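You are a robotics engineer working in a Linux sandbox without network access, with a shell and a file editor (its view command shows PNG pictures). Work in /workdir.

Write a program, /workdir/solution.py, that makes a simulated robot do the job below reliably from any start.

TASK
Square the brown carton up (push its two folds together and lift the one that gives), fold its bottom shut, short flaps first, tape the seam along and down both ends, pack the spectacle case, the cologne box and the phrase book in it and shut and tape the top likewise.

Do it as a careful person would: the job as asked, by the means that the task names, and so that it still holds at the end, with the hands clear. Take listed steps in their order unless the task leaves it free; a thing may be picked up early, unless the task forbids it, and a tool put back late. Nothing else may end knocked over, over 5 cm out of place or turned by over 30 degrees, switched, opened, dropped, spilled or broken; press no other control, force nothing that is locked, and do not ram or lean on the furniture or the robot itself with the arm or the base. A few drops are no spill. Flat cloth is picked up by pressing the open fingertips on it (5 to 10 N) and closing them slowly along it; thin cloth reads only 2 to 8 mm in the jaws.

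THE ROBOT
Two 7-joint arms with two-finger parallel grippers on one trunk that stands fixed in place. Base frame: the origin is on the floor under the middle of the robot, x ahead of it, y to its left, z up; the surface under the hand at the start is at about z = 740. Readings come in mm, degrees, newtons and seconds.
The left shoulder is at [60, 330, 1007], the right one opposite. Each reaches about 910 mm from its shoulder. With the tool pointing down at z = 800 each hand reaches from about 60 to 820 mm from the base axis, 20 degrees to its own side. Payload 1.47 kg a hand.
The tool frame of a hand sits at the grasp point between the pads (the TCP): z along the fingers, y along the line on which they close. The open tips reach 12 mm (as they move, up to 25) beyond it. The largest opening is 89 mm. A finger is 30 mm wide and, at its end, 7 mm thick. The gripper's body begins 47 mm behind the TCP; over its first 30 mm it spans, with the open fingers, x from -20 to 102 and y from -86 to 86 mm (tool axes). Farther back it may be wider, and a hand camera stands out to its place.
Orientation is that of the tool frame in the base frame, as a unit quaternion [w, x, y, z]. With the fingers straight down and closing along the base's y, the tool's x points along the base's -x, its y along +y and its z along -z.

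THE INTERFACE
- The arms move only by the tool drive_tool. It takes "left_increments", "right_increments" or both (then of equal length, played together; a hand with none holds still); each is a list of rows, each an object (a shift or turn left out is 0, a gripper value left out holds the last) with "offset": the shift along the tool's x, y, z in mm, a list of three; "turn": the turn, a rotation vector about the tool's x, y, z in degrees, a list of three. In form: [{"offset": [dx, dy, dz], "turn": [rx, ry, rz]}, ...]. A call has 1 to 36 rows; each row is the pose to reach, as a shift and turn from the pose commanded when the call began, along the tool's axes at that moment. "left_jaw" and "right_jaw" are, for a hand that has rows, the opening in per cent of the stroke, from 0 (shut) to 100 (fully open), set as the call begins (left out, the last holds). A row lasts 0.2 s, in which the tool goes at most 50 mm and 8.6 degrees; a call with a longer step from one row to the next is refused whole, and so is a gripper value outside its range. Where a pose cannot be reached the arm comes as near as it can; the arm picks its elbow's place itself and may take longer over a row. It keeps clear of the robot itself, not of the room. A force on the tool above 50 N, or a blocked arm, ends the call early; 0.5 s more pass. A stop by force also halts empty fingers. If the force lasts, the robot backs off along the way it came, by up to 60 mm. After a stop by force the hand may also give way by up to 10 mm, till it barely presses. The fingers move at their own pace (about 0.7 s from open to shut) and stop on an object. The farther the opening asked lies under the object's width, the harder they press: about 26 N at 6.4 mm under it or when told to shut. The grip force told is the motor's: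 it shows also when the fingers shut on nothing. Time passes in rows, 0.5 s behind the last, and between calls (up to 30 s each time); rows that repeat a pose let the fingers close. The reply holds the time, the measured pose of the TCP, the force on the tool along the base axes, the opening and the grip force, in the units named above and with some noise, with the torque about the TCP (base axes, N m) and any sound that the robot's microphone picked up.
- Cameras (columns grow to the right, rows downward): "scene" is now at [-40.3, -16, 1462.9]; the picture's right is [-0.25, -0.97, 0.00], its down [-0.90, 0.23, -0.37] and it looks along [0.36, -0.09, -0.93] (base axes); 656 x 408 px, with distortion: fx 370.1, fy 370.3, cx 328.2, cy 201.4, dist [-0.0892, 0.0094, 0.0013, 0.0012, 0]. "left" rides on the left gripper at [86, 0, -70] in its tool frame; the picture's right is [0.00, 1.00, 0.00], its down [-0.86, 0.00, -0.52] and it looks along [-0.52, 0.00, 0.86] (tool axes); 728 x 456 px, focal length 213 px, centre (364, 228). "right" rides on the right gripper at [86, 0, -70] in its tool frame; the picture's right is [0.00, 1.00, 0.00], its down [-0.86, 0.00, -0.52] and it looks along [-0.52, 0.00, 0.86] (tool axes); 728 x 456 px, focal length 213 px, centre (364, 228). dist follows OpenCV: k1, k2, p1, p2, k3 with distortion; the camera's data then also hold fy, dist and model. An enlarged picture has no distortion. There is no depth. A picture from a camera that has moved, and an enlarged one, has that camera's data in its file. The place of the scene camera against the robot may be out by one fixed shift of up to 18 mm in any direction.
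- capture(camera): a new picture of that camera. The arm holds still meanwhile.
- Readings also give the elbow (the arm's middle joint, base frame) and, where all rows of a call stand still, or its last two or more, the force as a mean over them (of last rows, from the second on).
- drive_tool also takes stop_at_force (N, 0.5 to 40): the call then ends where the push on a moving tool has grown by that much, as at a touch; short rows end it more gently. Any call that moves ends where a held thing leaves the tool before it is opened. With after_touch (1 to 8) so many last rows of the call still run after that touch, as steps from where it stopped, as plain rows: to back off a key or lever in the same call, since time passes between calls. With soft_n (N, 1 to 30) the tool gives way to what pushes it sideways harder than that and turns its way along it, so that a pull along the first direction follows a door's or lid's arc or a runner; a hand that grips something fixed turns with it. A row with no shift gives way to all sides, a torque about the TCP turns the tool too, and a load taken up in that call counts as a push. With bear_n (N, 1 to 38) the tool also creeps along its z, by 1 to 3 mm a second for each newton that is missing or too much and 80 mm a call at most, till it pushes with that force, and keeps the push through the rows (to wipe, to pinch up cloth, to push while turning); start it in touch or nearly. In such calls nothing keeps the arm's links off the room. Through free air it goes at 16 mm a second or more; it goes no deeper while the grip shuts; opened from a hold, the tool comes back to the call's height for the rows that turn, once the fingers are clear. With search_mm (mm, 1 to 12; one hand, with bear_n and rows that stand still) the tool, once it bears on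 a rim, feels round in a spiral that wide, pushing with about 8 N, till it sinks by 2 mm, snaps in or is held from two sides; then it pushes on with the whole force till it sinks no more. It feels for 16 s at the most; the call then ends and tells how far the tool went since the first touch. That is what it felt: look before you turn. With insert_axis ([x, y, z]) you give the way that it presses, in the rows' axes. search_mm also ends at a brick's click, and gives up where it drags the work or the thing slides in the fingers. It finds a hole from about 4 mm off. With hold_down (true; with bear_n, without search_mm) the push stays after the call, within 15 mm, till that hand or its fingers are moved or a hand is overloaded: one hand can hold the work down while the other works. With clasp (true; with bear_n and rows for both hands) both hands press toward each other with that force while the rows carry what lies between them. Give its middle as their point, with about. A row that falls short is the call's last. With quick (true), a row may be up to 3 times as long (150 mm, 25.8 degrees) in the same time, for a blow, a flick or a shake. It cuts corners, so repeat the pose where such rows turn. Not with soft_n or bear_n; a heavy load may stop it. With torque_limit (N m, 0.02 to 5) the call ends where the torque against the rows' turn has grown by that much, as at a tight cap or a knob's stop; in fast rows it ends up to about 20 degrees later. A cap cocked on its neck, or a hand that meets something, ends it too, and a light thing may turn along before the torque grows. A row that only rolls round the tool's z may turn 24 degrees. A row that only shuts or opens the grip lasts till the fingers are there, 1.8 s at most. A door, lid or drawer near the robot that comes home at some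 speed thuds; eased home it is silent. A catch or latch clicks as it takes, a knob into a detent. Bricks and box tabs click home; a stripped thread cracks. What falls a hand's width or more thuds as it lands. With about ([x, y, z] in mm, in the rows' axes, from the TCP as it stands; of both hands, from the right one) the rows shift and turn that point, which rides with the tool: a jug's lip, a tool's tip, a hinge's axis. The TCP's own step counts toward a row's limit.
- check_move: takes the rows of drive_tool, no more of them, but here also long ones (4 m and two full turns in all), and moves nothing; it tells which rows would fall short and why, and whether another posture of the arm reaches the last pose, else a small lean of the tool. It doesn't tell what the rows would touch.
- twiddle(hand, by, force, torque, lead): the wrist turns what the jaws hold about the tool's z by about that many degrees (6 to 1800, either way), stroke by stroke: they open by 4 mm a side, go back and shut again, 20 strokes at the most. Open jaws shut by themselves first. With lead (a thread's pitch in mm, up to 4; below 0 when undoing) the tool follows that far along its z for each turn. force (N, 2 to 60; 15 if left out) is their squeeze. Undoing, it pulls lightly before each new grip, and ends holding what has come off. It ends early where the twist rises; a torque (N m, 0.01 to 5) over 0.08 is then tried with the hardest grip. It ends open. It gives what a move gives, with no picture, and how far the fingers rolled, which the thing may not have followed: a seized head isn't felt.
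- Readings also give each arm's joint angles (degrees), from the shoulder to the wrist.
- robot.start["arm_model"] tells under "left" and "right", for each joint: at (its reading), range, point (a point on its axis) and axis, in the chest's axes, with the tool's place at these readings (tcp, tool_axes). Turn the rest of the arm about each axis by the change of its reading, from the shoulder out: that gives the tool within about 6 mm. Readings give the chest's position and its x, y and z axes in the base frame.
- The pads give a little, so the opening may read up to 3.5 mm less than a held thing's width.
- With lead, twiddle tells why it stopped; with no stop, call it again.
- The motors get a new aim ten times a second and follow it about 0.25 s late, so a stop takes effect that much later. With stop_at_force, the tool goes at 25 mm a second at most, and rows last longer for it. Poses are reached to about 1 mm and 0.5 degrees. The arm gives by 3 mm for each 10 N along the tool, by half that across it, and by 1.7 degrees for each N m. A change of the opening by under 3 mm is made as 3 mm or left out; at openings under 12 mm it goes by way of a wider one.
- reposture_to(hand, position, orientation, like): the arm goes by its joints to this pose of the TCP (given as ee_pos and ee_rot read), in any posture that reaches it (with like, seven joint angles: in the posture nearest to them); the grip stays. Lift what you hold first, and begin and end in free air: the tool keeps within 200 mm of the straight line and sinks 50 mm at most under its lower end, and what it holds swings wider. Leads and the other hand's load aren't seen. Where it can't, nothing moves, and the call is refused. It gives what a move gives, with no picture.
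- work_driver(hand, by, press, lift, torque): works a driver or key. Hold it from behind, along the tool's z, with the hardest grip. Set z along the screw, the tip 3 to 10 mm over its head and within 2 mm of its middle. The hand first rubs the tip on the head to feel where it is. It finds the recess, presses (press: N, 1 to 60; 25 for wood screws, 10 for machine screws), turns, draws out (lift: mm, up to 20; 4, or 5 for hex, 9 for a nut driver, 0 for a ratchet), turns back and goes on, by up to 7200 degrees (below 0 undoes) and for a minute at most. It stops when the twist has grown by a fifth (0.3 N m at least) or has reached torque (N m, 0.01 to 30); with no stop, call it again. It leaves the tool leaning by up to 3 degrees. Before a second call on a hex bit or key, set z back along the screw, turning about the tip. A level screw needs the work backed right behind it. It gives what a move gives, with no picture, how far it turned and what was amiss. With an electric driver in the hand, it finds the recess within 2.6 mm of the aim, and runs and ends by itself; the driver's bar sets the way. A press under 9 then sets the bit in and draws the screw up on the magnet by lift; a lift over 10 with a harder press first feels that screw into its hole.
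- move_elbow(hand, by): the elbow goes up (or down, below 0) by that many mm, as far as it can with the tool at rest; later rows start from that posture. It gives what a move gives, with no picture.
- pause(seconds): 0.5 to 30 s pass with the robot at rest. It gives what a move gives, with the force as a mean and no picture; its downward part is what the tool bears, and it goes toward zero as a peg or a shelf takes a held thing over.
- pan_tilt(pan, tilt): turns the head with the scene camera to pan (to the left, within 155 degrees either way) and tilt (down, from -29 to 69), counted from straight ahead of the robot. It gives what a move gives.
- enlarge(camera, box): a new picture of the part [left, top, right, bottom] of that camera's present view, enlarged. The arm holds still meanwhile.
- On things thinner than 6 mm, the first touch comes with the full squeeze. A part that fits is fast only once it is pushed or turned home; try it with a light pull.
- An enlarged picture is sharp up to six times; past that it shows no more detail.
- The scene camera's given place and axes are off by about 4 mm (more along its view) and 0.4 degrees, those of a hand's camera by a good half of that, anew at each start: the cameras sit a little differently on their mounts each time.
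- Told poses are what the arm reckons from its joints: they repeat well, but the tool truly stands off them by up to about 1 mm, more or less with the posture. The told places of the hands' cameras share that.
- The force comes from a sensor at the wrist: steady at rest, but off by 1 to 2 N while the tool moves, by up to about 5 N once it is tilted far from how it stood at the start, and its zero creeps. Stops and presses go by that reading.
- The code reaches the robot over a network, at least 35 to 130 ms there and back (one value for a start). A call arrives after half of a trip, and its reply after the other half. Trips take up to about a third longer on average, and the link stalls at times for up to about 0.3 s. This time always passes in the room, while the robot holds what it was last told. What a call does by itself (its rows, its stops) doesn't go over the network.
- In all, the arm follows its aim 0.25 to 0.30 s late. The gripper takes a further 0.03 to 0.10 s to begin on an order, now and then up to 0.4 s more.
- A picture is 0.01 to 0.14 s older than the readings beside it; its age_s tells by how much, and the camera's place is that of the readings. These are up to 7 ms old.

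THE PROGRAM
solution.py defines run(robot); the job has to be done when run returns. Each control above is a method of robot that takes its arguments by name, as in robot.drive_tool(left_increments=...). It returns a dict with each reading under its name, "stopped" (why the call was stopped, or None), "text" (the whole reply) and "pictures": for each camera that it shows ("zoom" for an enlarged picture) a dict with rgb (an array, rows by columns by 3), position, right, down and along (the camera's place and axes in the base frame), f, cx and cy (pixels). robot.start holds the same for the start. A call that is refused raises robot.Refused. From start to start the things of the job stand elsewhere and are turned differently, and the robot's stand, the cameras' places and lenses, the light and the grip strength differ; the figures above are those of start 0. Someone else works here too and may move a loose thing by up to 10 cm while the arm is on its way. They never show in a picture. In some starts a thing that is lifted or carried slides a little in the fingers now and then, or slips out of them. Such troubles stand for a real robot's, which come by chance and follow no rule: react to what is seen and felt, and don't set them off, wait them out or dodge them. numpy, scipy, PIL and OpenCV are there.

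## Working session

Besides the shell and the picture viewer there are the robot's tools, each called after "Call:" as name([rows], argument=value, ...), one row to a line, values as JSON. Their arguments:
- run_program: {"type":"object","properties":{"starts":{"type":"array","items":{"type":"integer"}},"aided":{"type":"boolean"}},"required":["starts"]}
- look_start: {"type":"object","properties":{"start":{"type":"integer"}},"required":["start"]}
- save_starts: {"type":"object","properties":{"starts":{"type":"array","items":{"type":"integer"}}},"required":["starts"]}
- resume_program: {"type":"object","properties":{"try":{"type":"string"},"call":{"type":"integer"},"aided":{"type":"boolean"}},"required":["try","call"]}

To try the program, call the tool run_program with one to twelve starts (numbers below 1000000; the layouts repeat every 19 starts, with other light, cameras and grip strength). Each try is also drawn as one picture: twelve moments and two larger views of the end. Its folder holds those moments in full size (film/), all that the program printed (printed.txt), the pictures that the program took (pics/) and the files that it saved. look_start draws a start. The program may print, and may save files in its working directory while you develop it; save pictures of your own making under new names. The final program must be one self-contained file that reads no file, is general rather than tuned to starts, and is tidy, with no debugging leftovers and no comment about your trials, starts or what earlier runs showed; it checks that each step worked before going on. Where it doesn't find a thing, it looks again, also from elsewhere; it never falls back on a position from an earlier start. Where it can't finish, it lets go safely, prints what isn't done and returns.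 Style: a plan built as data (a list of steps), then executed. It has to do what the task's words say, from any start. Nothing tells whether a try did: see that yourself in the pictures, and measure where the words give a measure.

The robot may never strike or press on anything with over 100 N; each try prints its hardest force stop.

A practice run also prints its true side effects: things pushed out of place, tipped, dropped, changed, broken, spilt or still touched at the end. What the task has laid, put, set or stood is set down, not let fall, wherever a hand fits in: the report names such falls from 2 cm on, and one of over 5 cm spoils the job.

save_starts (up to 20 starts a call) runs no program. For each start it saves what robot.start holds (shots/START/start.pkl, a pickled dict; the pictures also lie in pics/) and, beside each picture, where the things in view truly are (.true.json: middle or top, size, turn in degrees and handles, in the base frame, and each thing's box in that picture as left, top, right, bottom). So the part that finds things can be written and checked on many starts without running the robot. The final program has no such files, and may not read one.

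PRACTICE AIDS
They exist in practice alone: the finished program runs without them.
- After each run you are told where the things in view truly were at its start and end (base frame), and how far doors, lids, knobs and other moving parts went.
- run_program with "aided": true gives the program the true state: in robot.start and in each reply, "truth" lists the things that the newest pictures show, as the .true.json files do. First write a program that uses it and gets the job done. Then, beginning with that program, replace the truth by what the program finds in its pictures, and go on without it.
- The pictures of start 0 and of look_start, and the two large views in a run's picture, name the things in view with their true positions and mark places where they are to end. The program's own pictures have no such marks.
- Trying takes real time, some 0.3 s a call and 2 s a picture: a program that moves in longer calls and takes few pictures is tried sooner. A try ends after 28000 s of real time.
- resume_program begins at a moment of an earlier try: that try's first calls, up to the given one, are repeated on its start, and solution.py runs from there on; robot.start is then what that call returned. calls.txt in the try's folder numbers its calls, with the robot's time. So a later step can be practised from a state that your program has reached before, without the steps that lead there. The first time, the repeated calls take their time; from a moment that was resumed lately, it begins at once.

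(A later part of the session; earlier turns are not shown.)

```bash
cd /workdir; sed -n 1,330p src/6_job.py
```

```text
# ------------------------------------------------------------------ the steps

# Where both arms work on the carton at ease.
SQUARING_PLACE, WORKPLACE, PACKING_PLACE = vec(418, -260), vec(378, -250), vec(378, -210)


def choose_site(things, room, needs, easiest, leeway):
    """Where to work: in easy reach of both arms, and with the other things off the rectangles needs(site)."""
    others = np.vstack([pose.place(rim(name)) for name, pose in things.items()])

    def site_fault(site):
        x, y, _ = site.p
        clear = min(clearance(others, pose, np.outer([1, -1], [*half, 1000])) for pose, half in needs(site))
        off = np.abs(site.p[:2] - easiest) / leeway
        return (fault(clear, 45) + fault(room.back - x - 118, 45) + fault(x - room.front - 55, 45)
                + np.sum(off ** 4 + 0.02 * off ** 2))

    return min((on_table(x, y) for x in range(330, 461, 10) for y in range(-400, -79, 10)), key=site_fault)


class Job:
    def __init__(self, robot):
        self.hands = Hands(robot)
        self.eyes = Eyes(self.hands)
        self.room = Room(200.0, 120.0, 550.0, 120.0)
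        self.carton, self.shape = on_table(450, MIDLINE), 'flat'
        self.things = dict.fromkeys([GUN, *ITEMS], self.carton)    # where the loose things were last seen
        self.site = self.carton                                    # where the carton was set down
        self.places = {}                                           # where things that were taken up came from

    # -- getting about and finding things

    def enter(self, ways, openings):
        """Brings hands to the first poses of their ways, by way of the travel height."""
        self.hands.begin(ways, self.room)
        self.hands.move({hand: way[0] for hand, way in ways.items()}, 45, openings=openings)

    def park(self, *which):
        self.hands.withdraw()
        for hand in which:
            rest = Pose(vec(230, 540 * SIDE[hand], TRAVEL_HEIGHT), DOWN)
            if self.hands.aim[hand].gap(rest)[0] > 10:
                self.enter({hand: [rest]}, {})

    def viewpoints(self):
        """Views of the table from the head, and then from high over each half."""
        self.park(*SIDE)
        for pan, tilt in HEAD_POSES:
            self.hands.call('pan_tilt', pan=pan, tilt=tilt)
            yield self.eyes.view('scene')
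        for hand, side in SIDE.items():
            lookout = Pose(vec(470, MIDLINE + 230 * side, TRAVEL_HEIGHT), turn(Y, -30) @ DOWN)
            self.enter({hand: [lookout]}, {hand: STROKE})
            yield self.eyes.view(hand)

    def look_around(self):
        """Finds the carton and the loose things anew, roughly; gives those that are nowhere to be seen."""
        guesses = {self.shape: (self.carton, 400), **{name: (pose, 800) for name, pose in self.things.items()}}
        doubts = dict.fromkeys(guesses, ROUGH_FIT)
        poses = {name: pose for name, (pose, _) in guesses.items()}
        for view in self.viewpoints():
            for name in [name for name in guesses if doubts[name] > SURE_FIT]:
                doubt, pose = search(name, view, *guesses[name])
                if doubt < doubts[name]:
                    doubts[name], poses[name] = doubt, pose
            if max(doubts.values()) <= SURE_FIT:
                break
        self.carton, self.things = poses.pop(self.shape), poses
        return [name for name in doubts if doubts[name] == ROUGH_FIT]

    def survey(self):
        unseen = self.look_around()
        require(not unseen, 'nowhere to be seen: ' + ', '.join(unseen))
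        self.room = find_room(next(self.viewpoints()), self.carton, self.things)

    def home_in(self, name, guess, hover):
        """Keeps hands at hover(pose) till their cameras find the thing where they are aimed."""
        for _ in range(4):
            sighting = find(name, self.eyes.look(hover(guess)), guess, 140)
            require(sighting.misfit < ROUGH_FIT, f'"{name}" is not where it was seen')
            self.hands.move(hover(sighting.pose))
            distance, angle = guess.gap(sighting.pose)
            if sighting.misfit < GOOD_FIT and distance < 15 and angle < 6:
                return sighting.pose
            guess = sighting.pose
        raise Trouble(f'no steady sight of "{name}"')

    # -- moving by the carton's frame

    def in_base(self, local, carton=None):
        """Ways in the base frame from poses or ways in the carton's, making up for a load that has slid."""
        return {hand: [(carton or self.carton) @ pose @ self.hands.slid(hand) for pose in as_way(way)]
                for hand, way in local.items()}

    def follow(self, local, step=35, **options):
        return self.hands.move(self.in_base(local), step, **options)

    def feel_way(self, local):
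        self.hands.feel_way(self.in_base(local))

    def aim_at_carton(self, hover):
        self.carton = self.home_in(self.shape, self.carton, partial(self.in_base, hover))

    def approach_carton(self, local, openings, height=90):
        """Takes the hands over the first of their poses in the carton's frame, and looks."""
        hover = {hand: way[0].moved(height * Z) for hand, way in local.items()}
        self.enter(self.in_base({hand: [hover[hand]] + way for hand, way in local.items()}), openings)
        self.aim_at_carton(hover)
        self.hands.tare(*SIDE)

    def carry_carton(self, frames, step, **options):
        """Moves the carton's frame through poses, both hands riding with it."""
        grips = {hand: self.carton.inverse() @ self.hands.aim[hand] for hand in SIDE}
        rows = fill_in([[self.carton] + frames], step, 3)[0]
        touched = self.hands.move({hand: [frame @ grip for frame in rows] for hand, grip in grips.items()}, **options)
        self.carton = frames[-1]
        return touched

    def inward(self):
        return {hand: -side * self.carton.R[:, 1] for hand, side in SIDE.items()}

    # -- checks

    def inspect(self, shape):
        """Views of both ends of the carton, which may have got a new shape."""
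        top = max(np.vstack(outline(name))[:, 2].max() for name in (self.shape, shape))
        self.enter(self.in_base({hand: facing_end(hand, top) for hand in SIDE}), dict.fromkeys(SIDE, STROKE))
        return self.eyes.look(SIDE)

    def has_become(self, shape):
        """Whether the carton shows this shape rather than its former one."""
        views = self.inspect(shape)
        former, new = (find(name, views, self.carton, 140) for name in (self.shape, shape))
        if new.misfit > min(former.misfit, GOOD_FIT):
            return False
        self.carton, self.shape = new.pose, shape
        return True

    def is_taped(self, shape, middle):
        """Whether tape shows all along the seam and down both ends."""
        views, top = self.inspect(shape), middle + LONG_HINGE + HALF_BOARD
        carton = find(shape, views, self.carton, 140).pose
        half = np.array([vec(0, along, top) for along in range(0, 97, 16)]
                        + [vec(0, HALF_LENGTH + HALF_BOARD, top - down) for down in (15, 35)])
        if not all(shows_tape(view, carton, half * vec(1, side, 1)) for view, side in zip(views, SIDE.values())):
            return False
        self.carton, self.shape = carton, shape
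        return True

    def is_packed(self, name):
        item = ITEMS[name]
        area = max(area_inside(view, self.carton, item.colour) for view in self.eyes.look(['scene', *SIDE]))
        note('area', area / (item.size[0] * item.size[1]))
        if area < 0.15 * item.size[0] * item.size[1]:
            return False
        del self.things[name]
        return True

    # -- the carton's body

    def slide_flat(self):
        """Slides the flat carton to where both folds and all later steps have room."""
        hands = self.hands
        goal = choose_site(self.things, self.room, lambda site: [(site, (40, 215))] + [
            (self.carton.toward(site, part), (118, 175)) for part in (0.25, 0.5, 0.75, 1)], SQUARING_PLACE, (60, 150))
        rest = {hand: fingertips(vec(0, 130 * side, 14), from_end(hand, 65), FOLD_OPENING, -FINGER_HALF_WIDTH)
                for hand, side in SIDE.items()}
        self.approach_carton({hand: [pose, self.carton.inverse() @ goal @ pose] for hand, pose in rest.items()},
                             dict.fromkeys(SIDE, FOLD_OPENING), 130)
        self.feel_way({hand: pose.moved(4 * Z) for hand, pose in rest.items()})
        hands.press(dict.fromkeys(SIDE, -Z), 8, 3.5)
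        self.carry_carton([goal], 8)
        hands.shift(dict.fromkeys(SIDE, 130 * Z), 15)
        self.aim_at_carton({hand: pose.moved(130 * Z) for hand, pose in rest.items()})
        require(np.all(np.less(self.carton.gap(goal), (30, 8))), 'it did not come along')

    def square_up(self):
        """Pushes the folds together, lifts the left one and bends the creases past square."""
        hands = self.hands

        def folds(*slopes):
            pairs = np.vstack([np.linspace(first, last, 9)[1:] for first, last in zip(slopes, slopes[1:])])
            return {hand: [on_folds(hand, *pair) for pair in pairs] for hand in SIDE}

        beside = {hand: on_folds(hand, 0, 0, 9) for hand in SIDE}
        whole = folds((0, 0), (63, 63), (8, 72))
        self.approach_carton({hand: [beside[hand]] + whole[hand] for hand in SIDE},
                             dict.fromkeys(SIDE, FOLD_OPENING), 110)
        self.feel_way({hand: pose.moved(8 * Z) for hand, pose in beside.items()})
        self.follow(beside, 3)
        hands.press(self.inward(), 22, 3.3)
        off_middle = np.mean([(self.carton.inverse() @ hands.pose(hand)).p[1] - beside[hand].p[1] for hand in SIDE])
        self.carton = self.carton @ STILL.moved(off_middle * Y)
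        hands.shift({'left': 36 * Z + 2 * self.inward()['left']}, 2)
        self.follow(folds((13, 2), (25, 8)), 6)
        self.follow(folds((25, 8), (45, 45), (63, 63)), 10)
        hands.wait(15)
        self.follow(folds((63, 63), (45, 41), (8, 72)), 10)
        hands.shift({hand: -25 * way for hand, way in self.inward().items()}, 3)
        self.carton = self.carton @ STILL.moved(52 * Y)

    def roll(self, before, after, easiest, half_turn=45):
        """Clasps the end walls and gives the carton a quarter turn away from the robot, on its way to a free site."""
        hands = self.hands
        aloft, gap = 160.0 if half_turn else after + 10, 32 if self.shape == 'tube' else 18
        site = choose_site(self.things, self.room, lambda site: [(site, (118, 135))], easiest, (40, 65))
        to_site = self.carton.inverse() @ site
        self.approach_carton({hand: [on_end_wall(hand, before, -half_turn, gap)]
                              + [to_site @ on_end_wall(hand, aloft, roll) for roll in sweep(-half_turn, half_turn, 15)]
                              + [to_site @ on_end_wall(hand, after, half_turn, 18)] for hand in SIDE},
                             dict.fromkeys(SIDE, CLASP_OPENING), 130)
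        self.feel_way({hand: on_end_wall(hand, before, -half_turn, gap) for hand in SIDE})
        self.follow({hand: on_end_wall(hand, before, -half_turn, -2) for hand in SIDE}, 3)
        hands.press(self.inward(), 12, 2.5)
        try:
            self.carry_carton([self.carton.moved(min(20, aloft - before) * Z), site.moved((aloft - before) * Z)], 10)
            self.carton = self.carton.moved(before * Z)
            self.carry_carton([self.carton @ turned(Y, 2 * half_turn)], 10)
            require(all(hands.force(hand) @ way < -4 for hand, way in self.inward().items()), 'the carton slipped out')
            hands.shift(dict.fromkeys(SIDE, (after + 9 - aloft) * Z), 10)
        finally:
            self.carton = self.site = site
            lowest = min(hands.aim[hand].p[2] for hand in SIDE)
            hands.shift(dict.fromkeys(SIDE, min(TABLE + 35 - lowest, -20) * Z), 1.5, stop_at_force=3)
            hands.shift({hand: -20 * way for hand, way in self.inward().items()}, 4)

    # -- the flaps

    def shut_bottom(self):
        """Folds opposite flaps together; the short ones go far in, so that they stay down."""
        hands = self.hands

        def arcs(on_flap, first, last):
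            return {hand: [on_flap(hand, angle) for angle in sweep(first, last, 7)] for hand in SIDE}

        short, long = arcs(on_short_bottom_flap, -22, 150), arcs(on_long_bottom_flap, -22, 86)
        across = {hand: [on_short_bottom_flap(hand, 70).moved(100 * Z), long[hand][0].moved(60 * Z), long[hand][0]]
                  for hand in SIDE}
        self.approach_carton({hand: short[hand] + across[hand] + long[hand] for hand in SIDE},
                             dict.fromkeys(SIDE, 0))
        self.feel_way({hand: way[0] for hand, way in short.items()})
        self.follow(short)
        peek(self, 'short')
        hands.press({hand: -way for hand, way in self.inward().items()}, 9, 2)
        peek(self, 'spread')
        self.follow(arcs(on_short_bottom_flap, 150, 70))
        self.follow(across, 20)
        peek(self, 'across')
        require(not self.follow(long, stop_at_force=16), 'the long flaps are blocked')
        peek(self, 'long')
        hands.shift(dict.fromkeys(SIDE, -8 * Z), 2)
        peek(self, 'pressed')
        hands.wait(20)
        self.follow(arcs(on_long_bottom_flap, 84, 35))
        hands.shift(dict.fromkeys(SIDE, 60 * Z))

    def shut_top(self):
        """Folds the short flaps, and holds them down till a long flap lies over them."""
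        hands = self.hands
        angles = {'left': [*sweep(-22, 55, 7), *np.linspace(60, 99, 7), *[99] * 7],
                  'right': [*sweep(-22, 55, 7), *[55] * 7, *np.linspace(60, 94, 7)]}
        short = {hand: [on_short_top_flap(hand, angle) for angle in angles[hand]] for hand in SIDE}

        def long(hand, first, last):
            return [on_long_top_flap(hand, angle) for angle in sweep(first, last, 7)]

        wide = {hand: on_long_top_flap(hand, -55).moved(-20 * side * X) for hand, side in SIDE.items()}
        round_corner = [short['left'][-1].moved(vec(0, 25, 45)), short['left'][-1].moved(vec(0, 100, 70)),
                        wide['left'].moved(vec(0, 120, 50)), wide['left']]
        over_the_top = [short['right'][-1].moved(vec(5, 0, 110)), short['right'][-1].moved(vec(40, -50, 110)),
                        wide['right'].at_height(TOP_UP + 190), wide['right']]
        self.approach_carton(in_turn(short, {'left': round_corner + long('left', -55, 56)},
                                     {'right': over_the_top[:2]}, {'left': long('left', 56, 90)},
                                     {'right': over_the_top[2:] + long('right', -55, 90)}),
                             {'left': 0, 'right': STROKE})
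        self.feel_way({hand: way[0] for hand, way in short.items()})
        self.follow(short)
        peek(self, 'short')
        hands.shift({'right': -8 * Z}, 3)
        hands.press({'right': -Z}, 16, 2.5)
        self.follow({'left': round_corner}, 20)
        peek(self, 'held')
        require(not self.follow({'left': long('left', -55, 56)}, stop_at_force=16), 'the near long flap is blocked')
        peek(self, 'near 62')
        self.follow({'right': over_the_top[:2]}, 15)
        peek(self, 'left alone')
        self.follow({'left': long('left', 56, 90)})
        hands.press({'left': -Z}, 14, 2.5)
        peek(self, 'near')
        self.follow({'right': over_the_top[2:]}, 25, openings={'right': 0})
        require(not self.follow({'right': long('right', -55, 86)}, stop_at_force=16), 'the far long flap is blocked')
        hands.shift({'right': -8 * Z}, 2)
        peek(self, 'far')
        hands.wait(20)
        self.follow({hand: long(hand, 84, 35) for hand in SIDE})
        hands.shift(dict.fromkeys(SIDE, 60 * Z))

    def flare_flaps(self):
        """Bends the long flaps outward, so that the gripper's knuckles fit between them."""
        ways = {hand: [inside_long_flap(hand, angle) for angle in sweep(-18, 90, 7)] for hand in SIDE}
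        self.approach_carton(ways, dict.fromkeys(SIDE, 0))
        self.feel_way({hand: way[0] for hand, way in ways.items()})
        self.follow(ways)
        self.follow({hand: way[:6:-1] for hand, way in ways.items()})
        self.hands.shift(dict.fromkeys(SIDE, 80 * Z))

    # -- taking things up and setting them down

    def way_to(self, hand, thing, grip):
        at = thing @ grip.tool
        return [self.hands.arms[hand].in_reach(thing @ grip.hover), at.moved(45 * Z), at]

    def obstacles(self, but):
        """Frames and corners of the carton and the other loose things."""
        return [(self.carton, np.vstack(outline(self.shape))),
                *[(pose, np.vstack([part, part * (X + Y)])) for name, pose in self.things.items() if name != but
                  for part in outline(name)]]

    def cramped(self, name, poses, opening):
        """How badly a hand that goes for a thing through these poses comes near anything else."""
        points = np.vstack([pose.place(part) for pose in poses for part in hand_parts(opening)])
        return (fault(min(clearance(points, *obstacle) for obstacle in self.obstacles(name)), 15)
                + fault((points[:, 2] + 10 - self.room.height(points, 15)).min(), 12))

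    def awkwardness(self, name, hand, grip, onward=()):
        """How badly a grip on a thing and the poses that follow suit a hand."""
        way = self.way_to(hand, self.things[name], grip)
        return self.cramped(name, way, grip.wide) + self.hands.fault_of(hand, [*way, *onward], self.room)
```

```bash
cd /workdir; sed -n 330,660p src/6_job.py
```

```text
    def choose_grip(self, name, grips, onward):
        """The hand and grip that suit best, once the thing lies clear; onward(hand, grip) gives what follows."""
        for draws_left in (2, 1, 0):
            self.hands.withdraw()
            least, hand, grip = min(((self.awkwardness(name, *choice, onward(*choice)), *choice)
                                     for choice in product(SIDE, grips)), key=itemgetter(0))
            note('pack fault', least)
            if least < TOLERABLE or not draws_left:
                return hand, grip
            self.draw_clear(name, hand, grips)

    def draw_clear(self, name, taker, grips):
        """With a fingertip, draws a thing that is out of reach or too hemmed in for a grip to a better place."""
        hands, thing, body = self.hands, self.things[name], outline(name)[0]
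        top = vec(*body.mean(0)[:2], body[:, 2].max())
        shoulders = {hand: hands.arms[hand].points[1] * (X + Y) + TABLE * Z for hand in SIDE}
        hand = min(SIDE, key=lambda hand: np.linalg.norm(thing.place(top) - shoulders[hand]))

        def way_fault(way):
            swept = np.vstack([thing.moved(part * way).place(rim(name)) for part in (0.25, 0.5, 0.75, 1)])
            end = thing.moved(way)
            x, y, _ = end.place(top)
            reach = np.linalg.norm((end @ grips[0].tool).p - shoulders[taker])
            return (fault(min(clearance(swept, *obstacle) for obstacle in self.obstacles(name)), 15)
                    + min(self.cramped(name, self.way_to(taker, end, grip), grip.wide + 30) for grip in grips)
                    + fault(min(720 - reach, reach - 220), 150)
                    + fault(min(x - self.room.front, self.room.left - y) - 30, 60))

        way = min((turn(Z, angle) @ X * length for angle in range(0, 360, 20) for length in (60, 100)), key=way_fault)
        outward = (thing.place(top) - shoulders[hand]) * (X + Y)
        R = axes(np.interp(np.linalg.norm(outward), [450, 700], [0, 0.7]) * unit(outward) - Z, outward)

        def over(thing, height):
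            return fingertips(thing.place(top) + height * Z, R, 0, -FINGER_HALF_WIDTH)

        self.park(OTHER[hand])
        self.enter({hand: [over(thing, 100), over(thing, 0), over(thing.moved(way), 0)]}, {hand: STROKE})
        thing = self.home_in(name, thing, lambda thing: {hand: over(thing, 100)})
        hands.set_jaws({hand: 0})
        hands.tare(hand)
        hands.feel_way({hand: over(thing, 6)})
        hands.press({hand: -Z}, 6 if name in ITEMS else 14, 3.5)
        hands.shift({hand: way}, 6)
        hands.shift({hand: 100 * Z}, 10)
        hands.set_jaws({hand: STROKE})
        self.things[name] = self.home_in(name, thing.moved(way), lambda thing: {hand: over(thing, 100)})

    def take(self, name, hand, grip, onward=()):
        """Grips a thing and lifts it a little, in a posture that also suits the onward poses."""
        hands = self.hands
        self.park(OTHER[hand])
        self.enter({hand: [*self.way_to(hand, self.things[name], grip), *onward]}, {hand: grip.wide})
        self.things[name] = self.home_in(name, self.things[name], lambda seen: {hand: self.way_to(hand, seen, grip)[0]})
        way = self.way_to(hand, self.things[name], grip)
        hands.tare(hand)
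        hands.feel_way({hand: way[1:]})
        hands.grip(hand, name, grip)
        seen = hands.load.first_seen = self.eyes.load_in_hand() or grip.tool.inverse()
        if abs((seen @ grip.tool).p[0]) > 14 or abs(hands.opening(hand) - grip.width) > 4.5:
            hands.let_go(grip.wide)
            raise Trouble(f'the {name} is not well in the fingers')
        self.places.setdefault(name, self.things[name])
        hands.move({hand: way[1]}, 15)

    def lower_load(self, pose):
        """Lowers the load toward a pose of the tool till it is felt to stand; tells whether it got there."""
        hands, hand = self.hands, self.hands.load.hand
        self.eyes.watch_load()
        pose = pose @ hands.slid(hand)
        hands.move({hand: pose.at_height(hands.aim[hand].p[2])})
        if not hands.move({hand: pose.moved(14 * Z)}, 15, stop_at_force=6):
            hands.shift({hand: -30 * Z}, 1.5, stop_at_force=4)
        note('seated at', hands.pose(hand).p[2] - pose.p[2])
        return hands.pose(hand).p[2] < pose.p[2] + 12

    def put_back(self):
        """Sets whatever is held down in the place that it came from."""
        load = self.hands.load
        if load:
            way = self.way_to(load.hand, self.places[load.name], load.grip)
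            self.enter({load.hand: way}, {})
            if not self.lower_load(way[-1]):
                self.hands.shift({load.hand: 40 * Z}, 15)
                self.lower_load(way[-1])
            self.hands.let_go(load.grip.wide)
            self.things[load.name] = self.places.pop(load.name)
            self.hands.shift({load.hand: 50 * Z}, 15)

    # -- the tape

    def lay_strip(self, middle):
        """One strip: up the left end, along the seam, down the right end, cut on the blade."""
        top = middle + LONG_HINGE + HALF_BOARD
        seam, low = top + ROLLER, top - TAIL
        way_in = [carrying_gun(-AT_WALL - 60, top + 85), carrying_gun(AT_WALL + 35, top + 85),
                  taping(AT_WALL + 40, top, 0)]
        way_out = [taping(-AT_WALL - 20, low + 10, 36), taping(-AT_WALL - 20, top, 30), way_in[0]]
        aside, hover = astride_seam(top + 58, 45).moved(-100 * X), astride_seam(top + 58, -55)
        ways = in_turn({'right': way_in, 'left': [aside] * 3}, {'left': [hover, astride_seam(top, -55)]},
                       {'right': [taping(AT_WALL + 12, low, 0), taping(AT_WALL, seam, 0), taping(80, seam, 0)]},
                       {'left': [hover, aside]}, {'right': [taping(20, seam, 33), taping(-80, seam, 55)]},
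                       {'left': [astride_seam(top + 50, 62), astride_seam(top, 62)]},
                       {'right': [taping(-AT_WALL, seam, 55), taping(-AT_WALL, low, 55)] + way_out})
        self.enter(self.in_base(ways), {'left': 0})
        self.follow({'right': way_in[1]}, 25)
        try:
            self.feel_way({'right': way_in[2]})
            self.aim_at_carton({'left': aside, 'right': way_in[2]})
            self.follow({'left': hover})
            self.hands.set_jaws({'left': STROKE})
            self.hands.tare(*SIDE)
            self.pin_flaps(top, -55)
            require(np.all(np.less(self.eyes.watch_load(), (20, 15))), 'the tape gun has slid too far')
            self.follow({'right': way_in[2]}, 15)
            seam += self.tape_left_end(top)
            self.follow({'left': astride_seam(top + 25, -55)}, 10)
            self.follow({'left': [hover, hover, aside]}, 20, openings={'left': 0})
        except Trouble:
            # The arms are crossed here, and part only the way they came.
            self.hands.ease_off()
            self.hands.shift({'left': 45 * Z, 'right': 20 * Z}, 15)
            self.follow({'left': aside}, 20, openings={'left': 0})
            self.follow({'right': way_in[::-1]}, 20)
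            raise
        self.follow({'right': [taping(place, seam, np.interp(place, [-20, 80], [55, 0]), -9 * Z)
                               for place in sweep(76, -80, 6)]}, 12)
        peek(self, 'seam')
        self.follow({'left': astride_seam(top + 50, 62)}, openings={'left': STROKE})
        self.pin_flaps(top, 62)
        self.tape_right_end(top, seam)
        self.follow({'right': way_out}, 15)
        self.follow({'left': astride_seam(top + 40, 62)}, 10)

    def pin_flaps(self, top, along):
        """The left hand holds both long flaps down, and the carton in its place."""
        self.follow({'left': astride_seam(top + 2, along)}, 6)
        self.hands.press({'left': -Z}, 17, 3.5)

    def tape_left_end(self, top):
        """Rolls up the wall and onto the top; gives how much higher than reckoned the roller bears there."""
        hands, along, seam = self.hands, self.carton.R[:, 1], top + ROLLER
        self.follow({'right': [taping(AT_WALL + gap, top - TAIL, 0) for gap in (12, 0)]}, 15)
        hands.press({'right': -along}, 8, 0.8, 45)
        hands.shift({'right': (TAIL - 12) * Z}, 4)
        peek(self, 'wall 1')
        hands.shift({'right': (10 + ROLLER) * Z}, 3)
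        peek(self, 'up')
        for lift in range(-1, 8, 2):
            self.follow({'right': [taping(AT_WALL - 24, seam + lift, 0)] * 3}, 3)
            if hands.force('right') @ along < 2.8:
                break
        note('lift', lift)
        peek(self, 'in')
        hands.press({'right': -Z}, 10, 3.5)
        peek(self, 'pressed')
        hands.shift({'right': -16 * along}, 4)
        peek(self, 'corner')
        require(hands.force('right') @ along < 4, 'the roller is caught on the corner')
        return hands.aim['right'].p[2] - self.in_base({'right': taping(0, seam, 0, -10 * Z)})['right'][0].p[2]

    def tape_right_end(self, top, seam):
        """Rolls over the edge and down the wall, and tilts the blade into the tape."""
        over_the_edge = [taping(-AT_WALL - 10, top + up, 55) for up in (4, -8)]
        self.follow({'right': [taping(-AT_WALL, seam, 55, -9 * Z), *over_the_edge]}, 4)
        peek(self, 'corner 2')
        self.hands.press({'right': self.carton.R[:, 1]}, 8, 0.8, 45)
        self.hands.shift({'right': (12 - TAIL) * Z}, 4)
        peek(self, 'wall 2')
        self.follow({'right': [taping(-AT_WALL, top - TAIL, lean, 4 * Y) for lean in sweep(55, 36, 2)]})
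        peek(self, 'cut')

    # -- packing

    def pack(self, name):
        hands = self.hands
        grips, seated = grips_for(ITEMS[name])
        above = seated.at_height(235)

        def onward(hand, grip):
            lifted = hands.arms[hand].in_reach((self.things[name] @ grip.tool).at_height(TABLE + 235))
            return [*by_the_far_side(lifted, self.carton @ above), self.carton @ seated]

        hand, grip = self.choose_grip(name, grips, onward)
        self.take(name, hand, grip, onward(hand, grip))
        hands.move({hand: onward(hand, grip)[:-1]}, 22)
        self.aim_at_carton({hand: above})
        require(self.lower_load(self.carton @ seated), f'the {name} does not go in')
        hands.let_go(grip.width + 7)
        hands.shift({hand: (above.p[2] - seated.p[2]) * Z}, 15)

    # -- when something has gone wrong

    def lay_out(self, name):
        """Lifts the tape gun by its tail till it hangs, and lays it out in its place, right side up."""
        hands, place = self.hands, self.places[GUN]

        def onward(hand, grip):
            upright = turn(Z, 0 if name == GUN else 180) @ grip.tool.R
            down = [place @ laying_out(slope, upright) for slope in sweep(78, 0, 6)]
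            tail, in_reach = self.things[name] @ grip.tool, hands.arms[hand].in_reach
            height = TABLE + (340 if tail.p[1] < self.carton.p[1] - 220 else 520)
            over = Pose(down[0].p, place.R @ upright)
            across = by_the_far_side(in_reach(tail.at_height(height)), in_reach(over.at_height(height)))
            return [*across, down[0].moved(30 * Z), *down]

        hand, grip = self.choose_grip(name, tail_grips(name), onward)
        self.take(name, hand, grip, onward(hand, grip))
        way = onward(hand, grip)
        hands.move({hand: way[:4]}, 20, 5)
        peek(self, 'hangs')
        hands.move({hand: way[4]}, 2, stop_at_force=3)
        peek(self, 'touch')
        hands.move({hand: way[5:]}, 10)
        peek(self, 'lies')
        hands.let_go(grip.wide)
        hands.shift({hand: 60 * Z}, 15)
        del self.things[name]
        self.things[GUN] = place

    def find_gun(self):
        """Which way up the tape gun has landed, and where."""
        options, red = [], {name: pose for name, pose in self.things.items() if SHAPES[name].colour == 'red'}
        for view in self.viewpoints():
            view.hide([part for name, pose in red.items() for part in outline(name, pose)])
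            options += [(*search(name, view, self.places[GUN], 800), name) for name in (GUN, OVERTURNED)]
            doubt, pose, name = min(options, key=itemgetter(0))
            if doubt <= SURE_FIT:
                break
        require(doubt < ROUGH_FIT, 'the tape gun is nowhere to be seen')
        return name, pose

    def retrieve_gun(self):
        """Sees to it that the tape gun can be taken again after a fall, and that the carton is still on its site."""
        self.things = {name: pose for name, pose in self.things.items() if name in ITEMS}
        self.look_around()
        name, self.things[name] = self.find_gun()
        if name == OVERTURNED or self.awkwardness(name, 'right', TAPING_GRIP) > TOLERABLE:
            self.lay_out(name)
        if np.any(np.greater(self.carton.gap(self.site), (60, 12))):
            middle = outline(self.shape)[0][:, 2].mean()
            self.roll(middle, middle, WORKPLACE, half_turn=0)

    def return_gun(self):
        if GUN in self.places:
            self.take(GUN, 'right', TAPING_GRIP)
            self.put_back()

    def recover(self):
        """Gets back to empty hands and a known table."""
        self.hands.back_out()
        self.put_back()
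        if GUN in self.places:
            self.retrieve_gun()
        else:
            self.look_around()

    def let_go_anywhere(self):
        load = self.hands.load
        if load:
            self.lower_load(self.hands.aim[load.hand].at_height(TABLE + 30))
            self.hands.let_go(load.grip.wide)

    def give_up(self):
        for measure in (self.hands.back_out, self.put_back, self.let_go_anywhere, partial(self.park, *SIDE)):
            with suppress(Trouble, ValueError):
                measure()


# ------------------------------------------------------------------ the plan

ATTEMPTS = 6


class Step(NamedTuple):
    title: str
    actions: list
    check: Callable = None    # tells whether the step's goal is reached, where the actions do not see to that


def make_plan(job):
    def carton_step(title, shape, action, *arguments):
        return Step(title, [partial(action, *arguments)], partial(job.has_become, shape))

    def tape_steps(title, shape, middle):
        actions = [partial(job.take, GUN, 'right', TAPING_GRIP), partial(job.lay_strip, middle), job.put_back]
        return [Step(title, actions, partial(job.is_taped, shape, middle)),
                Step('leave the tape gun in its place', [job.return_gun])]

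    return [
        Step('find the things', [job.survey]),
        Step('square the carton up', [job.slide_flat, job.square_up], partial(job.has_become, 'tube')),
        carton_step('stand it bottom up', 'upended', job.roll, LYING, BOTTOM_UP, WORKPLACE),
        carton_step('fold the bottom shut', 'bottom folded', job.shut_bottom),
        *tape_steps('tape the bottom', 'bottom taped', BOTTOM_UP),
        carton_step('lay it on its side', 'on its side', job.roll, BOTTOM_UP, LYING, WORKPLACE),
        carton_step('stand it top up', 'open', job.roll, LYING, TOP_UP, PACKING_PLACE),
        carton_step('spread the top flaps', 'flared', job.flare_flaps),
        *[Step(f'pack the {name}', [partial(job.pack, name)], partial(job.is_packed, name)) for name in ITEMS],
        carton_step('fold the top shut', 'top folded', job.shut_top),
        *tape_steps('tape the top', 'top taped', TOP_UP),
        Step('take the hands clear', [partial(job.park, *SIDE)]),
    ]


def carry_out(job, step):
    """Tries a step till it has worked; tells whether it has."""
    for attempt in range(ATTEMPTS):
        try:
            if attempt:
                job.recover()
                if step.check and step.check():
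                    return True
            for action in step.actions:
                action()
            require(not step.check or step.check(), 'it does not look done')
            return True
        except (Trouble, ValueError) as trouble:
            print(f'Could not {step.title}: {trouble}.')
    return False


def run(robot):
    job = Job(robot)
    plan = make_plan(job)
    for number, step in enumerate(plan):
        if not carry_out(job, step):
            job.give_up()
            print('Not done: ' + '; '.join(left.title for left in plan[number:]) + '.')
            return
```

```bash
cd /workdir; cat src/1_geom.py src/5_poses.py
```

```text
"""Squares up a flat carton, shuts and tapes its bottom, packs it, shuts and tapes its top.

Lengths are in mm, angles in degrees, forces in N. A thing's frame has its origin on the
table and z up; the carton's y runs along its seam to the robot's left.
"""
import math
import re
from contextlib import suppress
from dataclasses import dataclass
from functools import partial
from itertools import product
from operator import itemgetter
from typing import Callable, NamedTuple

import cv2
import numpy as np
from scipy.optimize import minimize
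from scipy.spatial.transform import Rotation

X, Y, Z = np.eye(3)
SIDE = {'left': 1, 'right': -1}
OTHER = {'left': 'right', 'right': 'left'}
TABLE = 740.0


class Trouble(Exception):
    """A step did not work out."""


class Hindered(Trouble):
    """A move ended before its goal."""


def require(condition, complaint):
    if not condition:
        raise Trouble(complaint)


# ------------------------------------------------------------------ geometry

def vec(*values):
    return np.array(values, float)


def unit(v):
    return v / np.linalg.norm(v)


def cos_sin(angle):
    return math.cos(math.radians(angle)), math.sin(math.radians(angle))


def turn(axis, angle):
    return Rotation.from_rotvec(axis * angle, degrees=True).as_matrix()


def turn_between(a, b):
    """Rotation vector from orientation a to b, in a's axes."""
    return Rotation.from_matrix(a.T @ b).as_rotvec(degrees=True)


def running_turns(start, orientations):
    """Rotation vectors from a start to one orientation after another; they run on past half a turn."""
    turns = [np.zeros(3)]
    for R in orientations:
        short = turn_between(start, R)
        long = short * (1 - 360 / max(np.linalg.norm(short), 1e-9))
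        turns.append(min(short, long, key=lambda option: np.linalg.norm(option - turns[-1])))
    return turns[1:]


def axes(z, x):
    """Orientation with this z axis and its x axis as near to x as it can be."""
    z = unit(z)
    x = unit(x - z * (x @ z))
    return np.column_stack([x, np.cross(z, x), z])


def sweep(first, last, step):
    return np.linspace(first, last, max(2, math.ceil(abs(last - first) / step) + 1))


class Pose(NamedTuple):
    p: np.ndarray
    R: np.ndarray

    def __matmul__(self, other):
        return Pose(self.p + self.R @ other.p, self.R @ other.R)

    def inverse(self):
        return Pose(-self.R.T @ self.p, self.R.T)

    def place(self, points):
        return self.p + points @ self.R.T

    def moved(self, offset):
        return Pose(self.p + offset, self.R)

    def at_height(self, z):
        return Pose(vec(self.p[0], self.p[1], z), self.R)

    def toward(self, other, part):
        rotation = Rotation.from_rotvec(part * turn_between(self.R, other.R), degrees=True)
        return Pose(self.p + part * (other.p - self.p), self.R @ rotation.as_matrix())

    def gap(self, other):
        """Distance and angle to another pose."""
        return np.linalg.norm(other.p - self.p), np.linalg.norm(turn_between(self.R, other.R))

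    @property
    def yaw(self):
        return math.degrees(math.atan2(self.R[1, 0], self.R[0, 0]))


def turned(axis, angle):
    return Pose(np.zeros(3), turn(axis, angle))


STILL = turned(Z, 0)


def on_table(x, y, yaw=0.0):
    return Pose(vec(x, y, TABLE), turn(Z, yaw))


def block(x, y, z):
    """The corners of a box with these ranges."""
    return np.array(list(product(x, y, z)), float)


def clearance(points, pose, corners):
    """How far the points stay off the box that encloses these corners in a frame; below zero inside it."""
    local = pose.inverse().place(points)
    return np.maximum(corners.min(0) - local, local - corners.max(0)).max(1).min()


def as_way(poses):
    return [poses] if isinstance(poses, Pose) else list(poses)


def in_turn(*moves):
    """Equally long ways from moves made one after another; a hand with no part in a move waits."""
    ways = {hand: [] for hand in moves[0]}
    for move in moves:
        count = len(next(iter(move.values())))
        for hand, way in ways.items():
            way += move.get(hand) or [way[-1]] * count
    return ways


def fill_in(ways, step, twist):
    """Splits the legs of equally long lists of poses into rows that are played together."""
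    rows = [[] for _ in ways]
    for i in range(1, len(ways[0])):
        gaps = [way[i - 1].gap(way[i]) for way in ways]
        count = max(1, math.ceil(max(max(d / step, a / twist) for d, a in gaps) - 1e-6))
        for row, way in zip(rows, ways):
            row += [way[i - 1].toward(way[i], (k + 1) / count) for k in range(count)]
    return rows


# ------------------------------------------------------------------ hand poses in the carton's frame

DOWN = axes(-Z, X)
FOLD_OPENING, CLASP_OPENING = 44.5, 44.5


def from_end(hand, elevation):
    """Pointing at the carton from the hand's own end, the camera on top."""
    c, s = cos_sin(elevation)
    return axes(-(c * SIDE[hand] * Y + s * Z), Z)


def leaning(hand, lean):
    """Pointing down and a little inward, the camera on the outside."""
    return turn(X, -SIDE[hand] * lean) @ axes(-Z, SIDE[hand] * Y)


ASLANT = turn(Z, 46) @ from_end('left', 32)


def on_folds(hand, long_slope, short_slope, gap=0.0):
    """Fingers' edges on a fold of the flat carton, whose lower panels rise at these slopes."""
    side, panel, slope, other = ((1, LONG_PANEL, long_slope, short_slope) if hand == 'left' else
                                 (-1, SHORT_PANEL, short_slope, long_slope))
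    c, s = cos_sin(slope)
    bulge = 2.4 * cos_sin((long_slope + short_slope) / 2)[1] + gap
    fold = vec(0, (SHORT_PANEL - LONG_PANEL) / 2 + side * (panel * c + bulge), 4 + panel * s)
    R = leaning(hand, max(0, other - 60))
    return fingertips(fold + min(11, fold[2] - 2) * R[:, 2], R, FOLD_OPENING, -FINGER_HALF_WIDTH)


def on_end_wall(hand, height, roll, gap=0.0):
    """Fingertips on an end wall, rolled about the carton's long axis."""
    rolled = turn(Y, roll)
    point = height * Z + rolled @ vec(0, SIDE[hand] * (HALF_LENGTH + HALF_BOARD + gap), 20)
    return fingertips(point, rolled @ from_end(hand, 50), CLASP_OPENING, FINGER_HALF_WIDTH)


def on_flap(hinge, way, angle, radius, R, opening=0.0):
    """A fingertip behind a flap that is tilted by an angle toward a way."""
    c, s = cos_sin(angle)
    normal = s * Z - c * way
    thickness = FINGER_THICKNESS / 2 if opening else FINGER_THICKNESS
    stand_off = HALF_BOARD + FINGER_HALF_WIDTH * abs(normal @ R[:, 0]) + thickness * abs(normal @ R[:, 1])
    return fingertips(hinge + radius * (c * Z + s * way) + stand_off * normal, R, opening)


def on_short_bottom_flap(hand, angle):
    way = -SIDE[hand] * Y
    return on_flap((BOTTOM_UP + SHORT_HINGE) * Z - HALF_LENGTH * way, way, angle, 45, leaning(hand, 17))


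def on_long_bottom_flap(hand, angle):
    """The left hand folds the near flap, the right the far one."""
    way = SIDE[hand] * X
    hinge = vec(0, -5 * SIDE[hand], BOTTOM_UP + LONG_HINGE) - HALF_WIDTH * way
    return on_flap(hinge, way, angle, 52, leaning(hand, 35))


def on_short_top_flap(hand, angle):
    """The right hand is open, so that its second finger comes down on the left flap."""
    hinge = vec(0, SIDE[hand] * HALF_LENGTH, TOP_UP + SHORT_HINGE)
    if hand == 'left':
        return on_flap(hinge - 15 * X, -Y, angle, 42, from_end(hand, 35))
    spread = (STROKE + FINGER_THICKNESS) / 2
    radius = np.interp(angle, [55, 78], [45, HALF_LENGTH - spread])
    return on_flap(hinge + 33 * X, Y, angle, radius, DOWN, STROKE).moved(spread * Y)


def on_long_top_flap(hand, angle):
    """As at the bottom; while it still leans outward, the flap is pushed by its edge."""
    R, along = (turn(Z, 45) @ leaning(hand, 40), 20) if hand == 'left' else (from_end(hand, 45), -30)
    way = SIDE[hand] * X
    pose = on_flap(vec(0, along, TOP_UP + LONG_HINGE) - HALF_WIDTH * way, way, max(angle, 0), 52, R)
    c, s = cos_sin(min(angle, 0))
    return pose.moved(LONG_FLAP * (s * way + (c - 1) * Z))


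def inside_long_flap(hand, angle):
    way = -SIDE[hand] * X
    return on_flap(vec(0, 12 * SIDE[hand], TOP_UP + LONG_HINGE) + HALF_WIDTH * way, way, angle, 55, from_end(hand, 55))


def astride_seam(top, along):
    return fingertips(vec(0, along, top), ASLANT, STROKE, -FINGER_HALF_WIDTH)


def facing_end(hand, top):
    """The camera sees an end wall and the top."""
    return fingertips(vec(0, 200 * SIDE[hand], top + 110), leaning(hand, 32), STROKE)


def grips_for(item):
    """The grips on an item, and the tool's pose when the item is on its seat in the carton."""
    _, width, height = item.size
    camera = -math.copysign(1, item.hand_at)
    tool = fingertips(vec(camera * (item.hand_at - item.seat[0]), 0, height - item.depth), DOWN, width)
    grips = [Grip(turned(Z, yaw) @ tool, turned(Z, yaw) @ tool.moved(vec(-45, 0, 110)), width, width + 18, width - 7)
             for yaw in (0, 180)]
    return grips, Pose(vec(0, *item.seat), turn(Z, 90 * camera)) @ tool


GRIP_IN_GUN = Pose(vec(-197, 33.8, 31.5), axes(X - Z, X + Z))
TAPING_GRIP = Grip(GRIP_IN_GUN, GRIP_IN_GUN.moved(130 * Z), 22, 62, 0)
GRIP_AT_ROLLER = GRIP_IN_GUN.moved(-28.5 * Z)
# The roller's place along the carton when it touches an end wall, and how far down that wall it goes.
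AT_WALL, TAIL = HALF_LENGTH + HALF_BOARD + ROLLER, 44.0


def tail_grips(name):
    """Grips on the handle's very end, about which the gun swings down when it is lifted."""
    tail = vec(-266, 33.8 if name == GUN else -33.8, 3)
    tools = [fingertips(tail, turn(Z, yaw) @ DOWN, 20) for yaw in (0, 180)]
    return [Grip(tool, tool.moved(vec(90, 0, 170)), 22, 50, 0, firm=False) for tool in tools]


def laying_out(slope, upright):
    """Holding the tail of the gun, which stands aslant on its nose; upright is the tool's orientation once it lies."""
    tail = Pose(ROLLER * X, turn(Y, slope)).place(vec(-278, 33.8, 24))
    return fingertips(tail, turn(Y, -min(60, 1.2 * slope)) @ upright, 20)


def by_the_far_side(first, last):
    """A way between two upright tool poses on which the camera swings round where the wrist has its range."""
    return [first, Pose((first.p + last.p) / 2, turn(Z, (first.yaw + last.yaw) / 2) @ DOWN), last]


def carrying_gun(along, height):
    """The gun half way between lying and taping."""
    return Pose(vec(130, along, height), turn(Y, 45)) @ GRIP_AT_ROLLER


def taping(along, height, lean, push=np.zeros(3)):
    """Tool pose that has the roller at a place over the seam, and bears on it with a push."""
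    c, s = cos_sin(lean)
    tool = Pose(vec(0, along, height), axes(X, s * Y - c * Z)) @ GRIP_AT_ROLLER
    lever = (vec(0, along, height) - tool.p) / 1000
    give = 0.2 * push + 1000 * np.cross(math.radians(1.7) * np.cross(lever, push), lever)
    return tool.moved(give)
```

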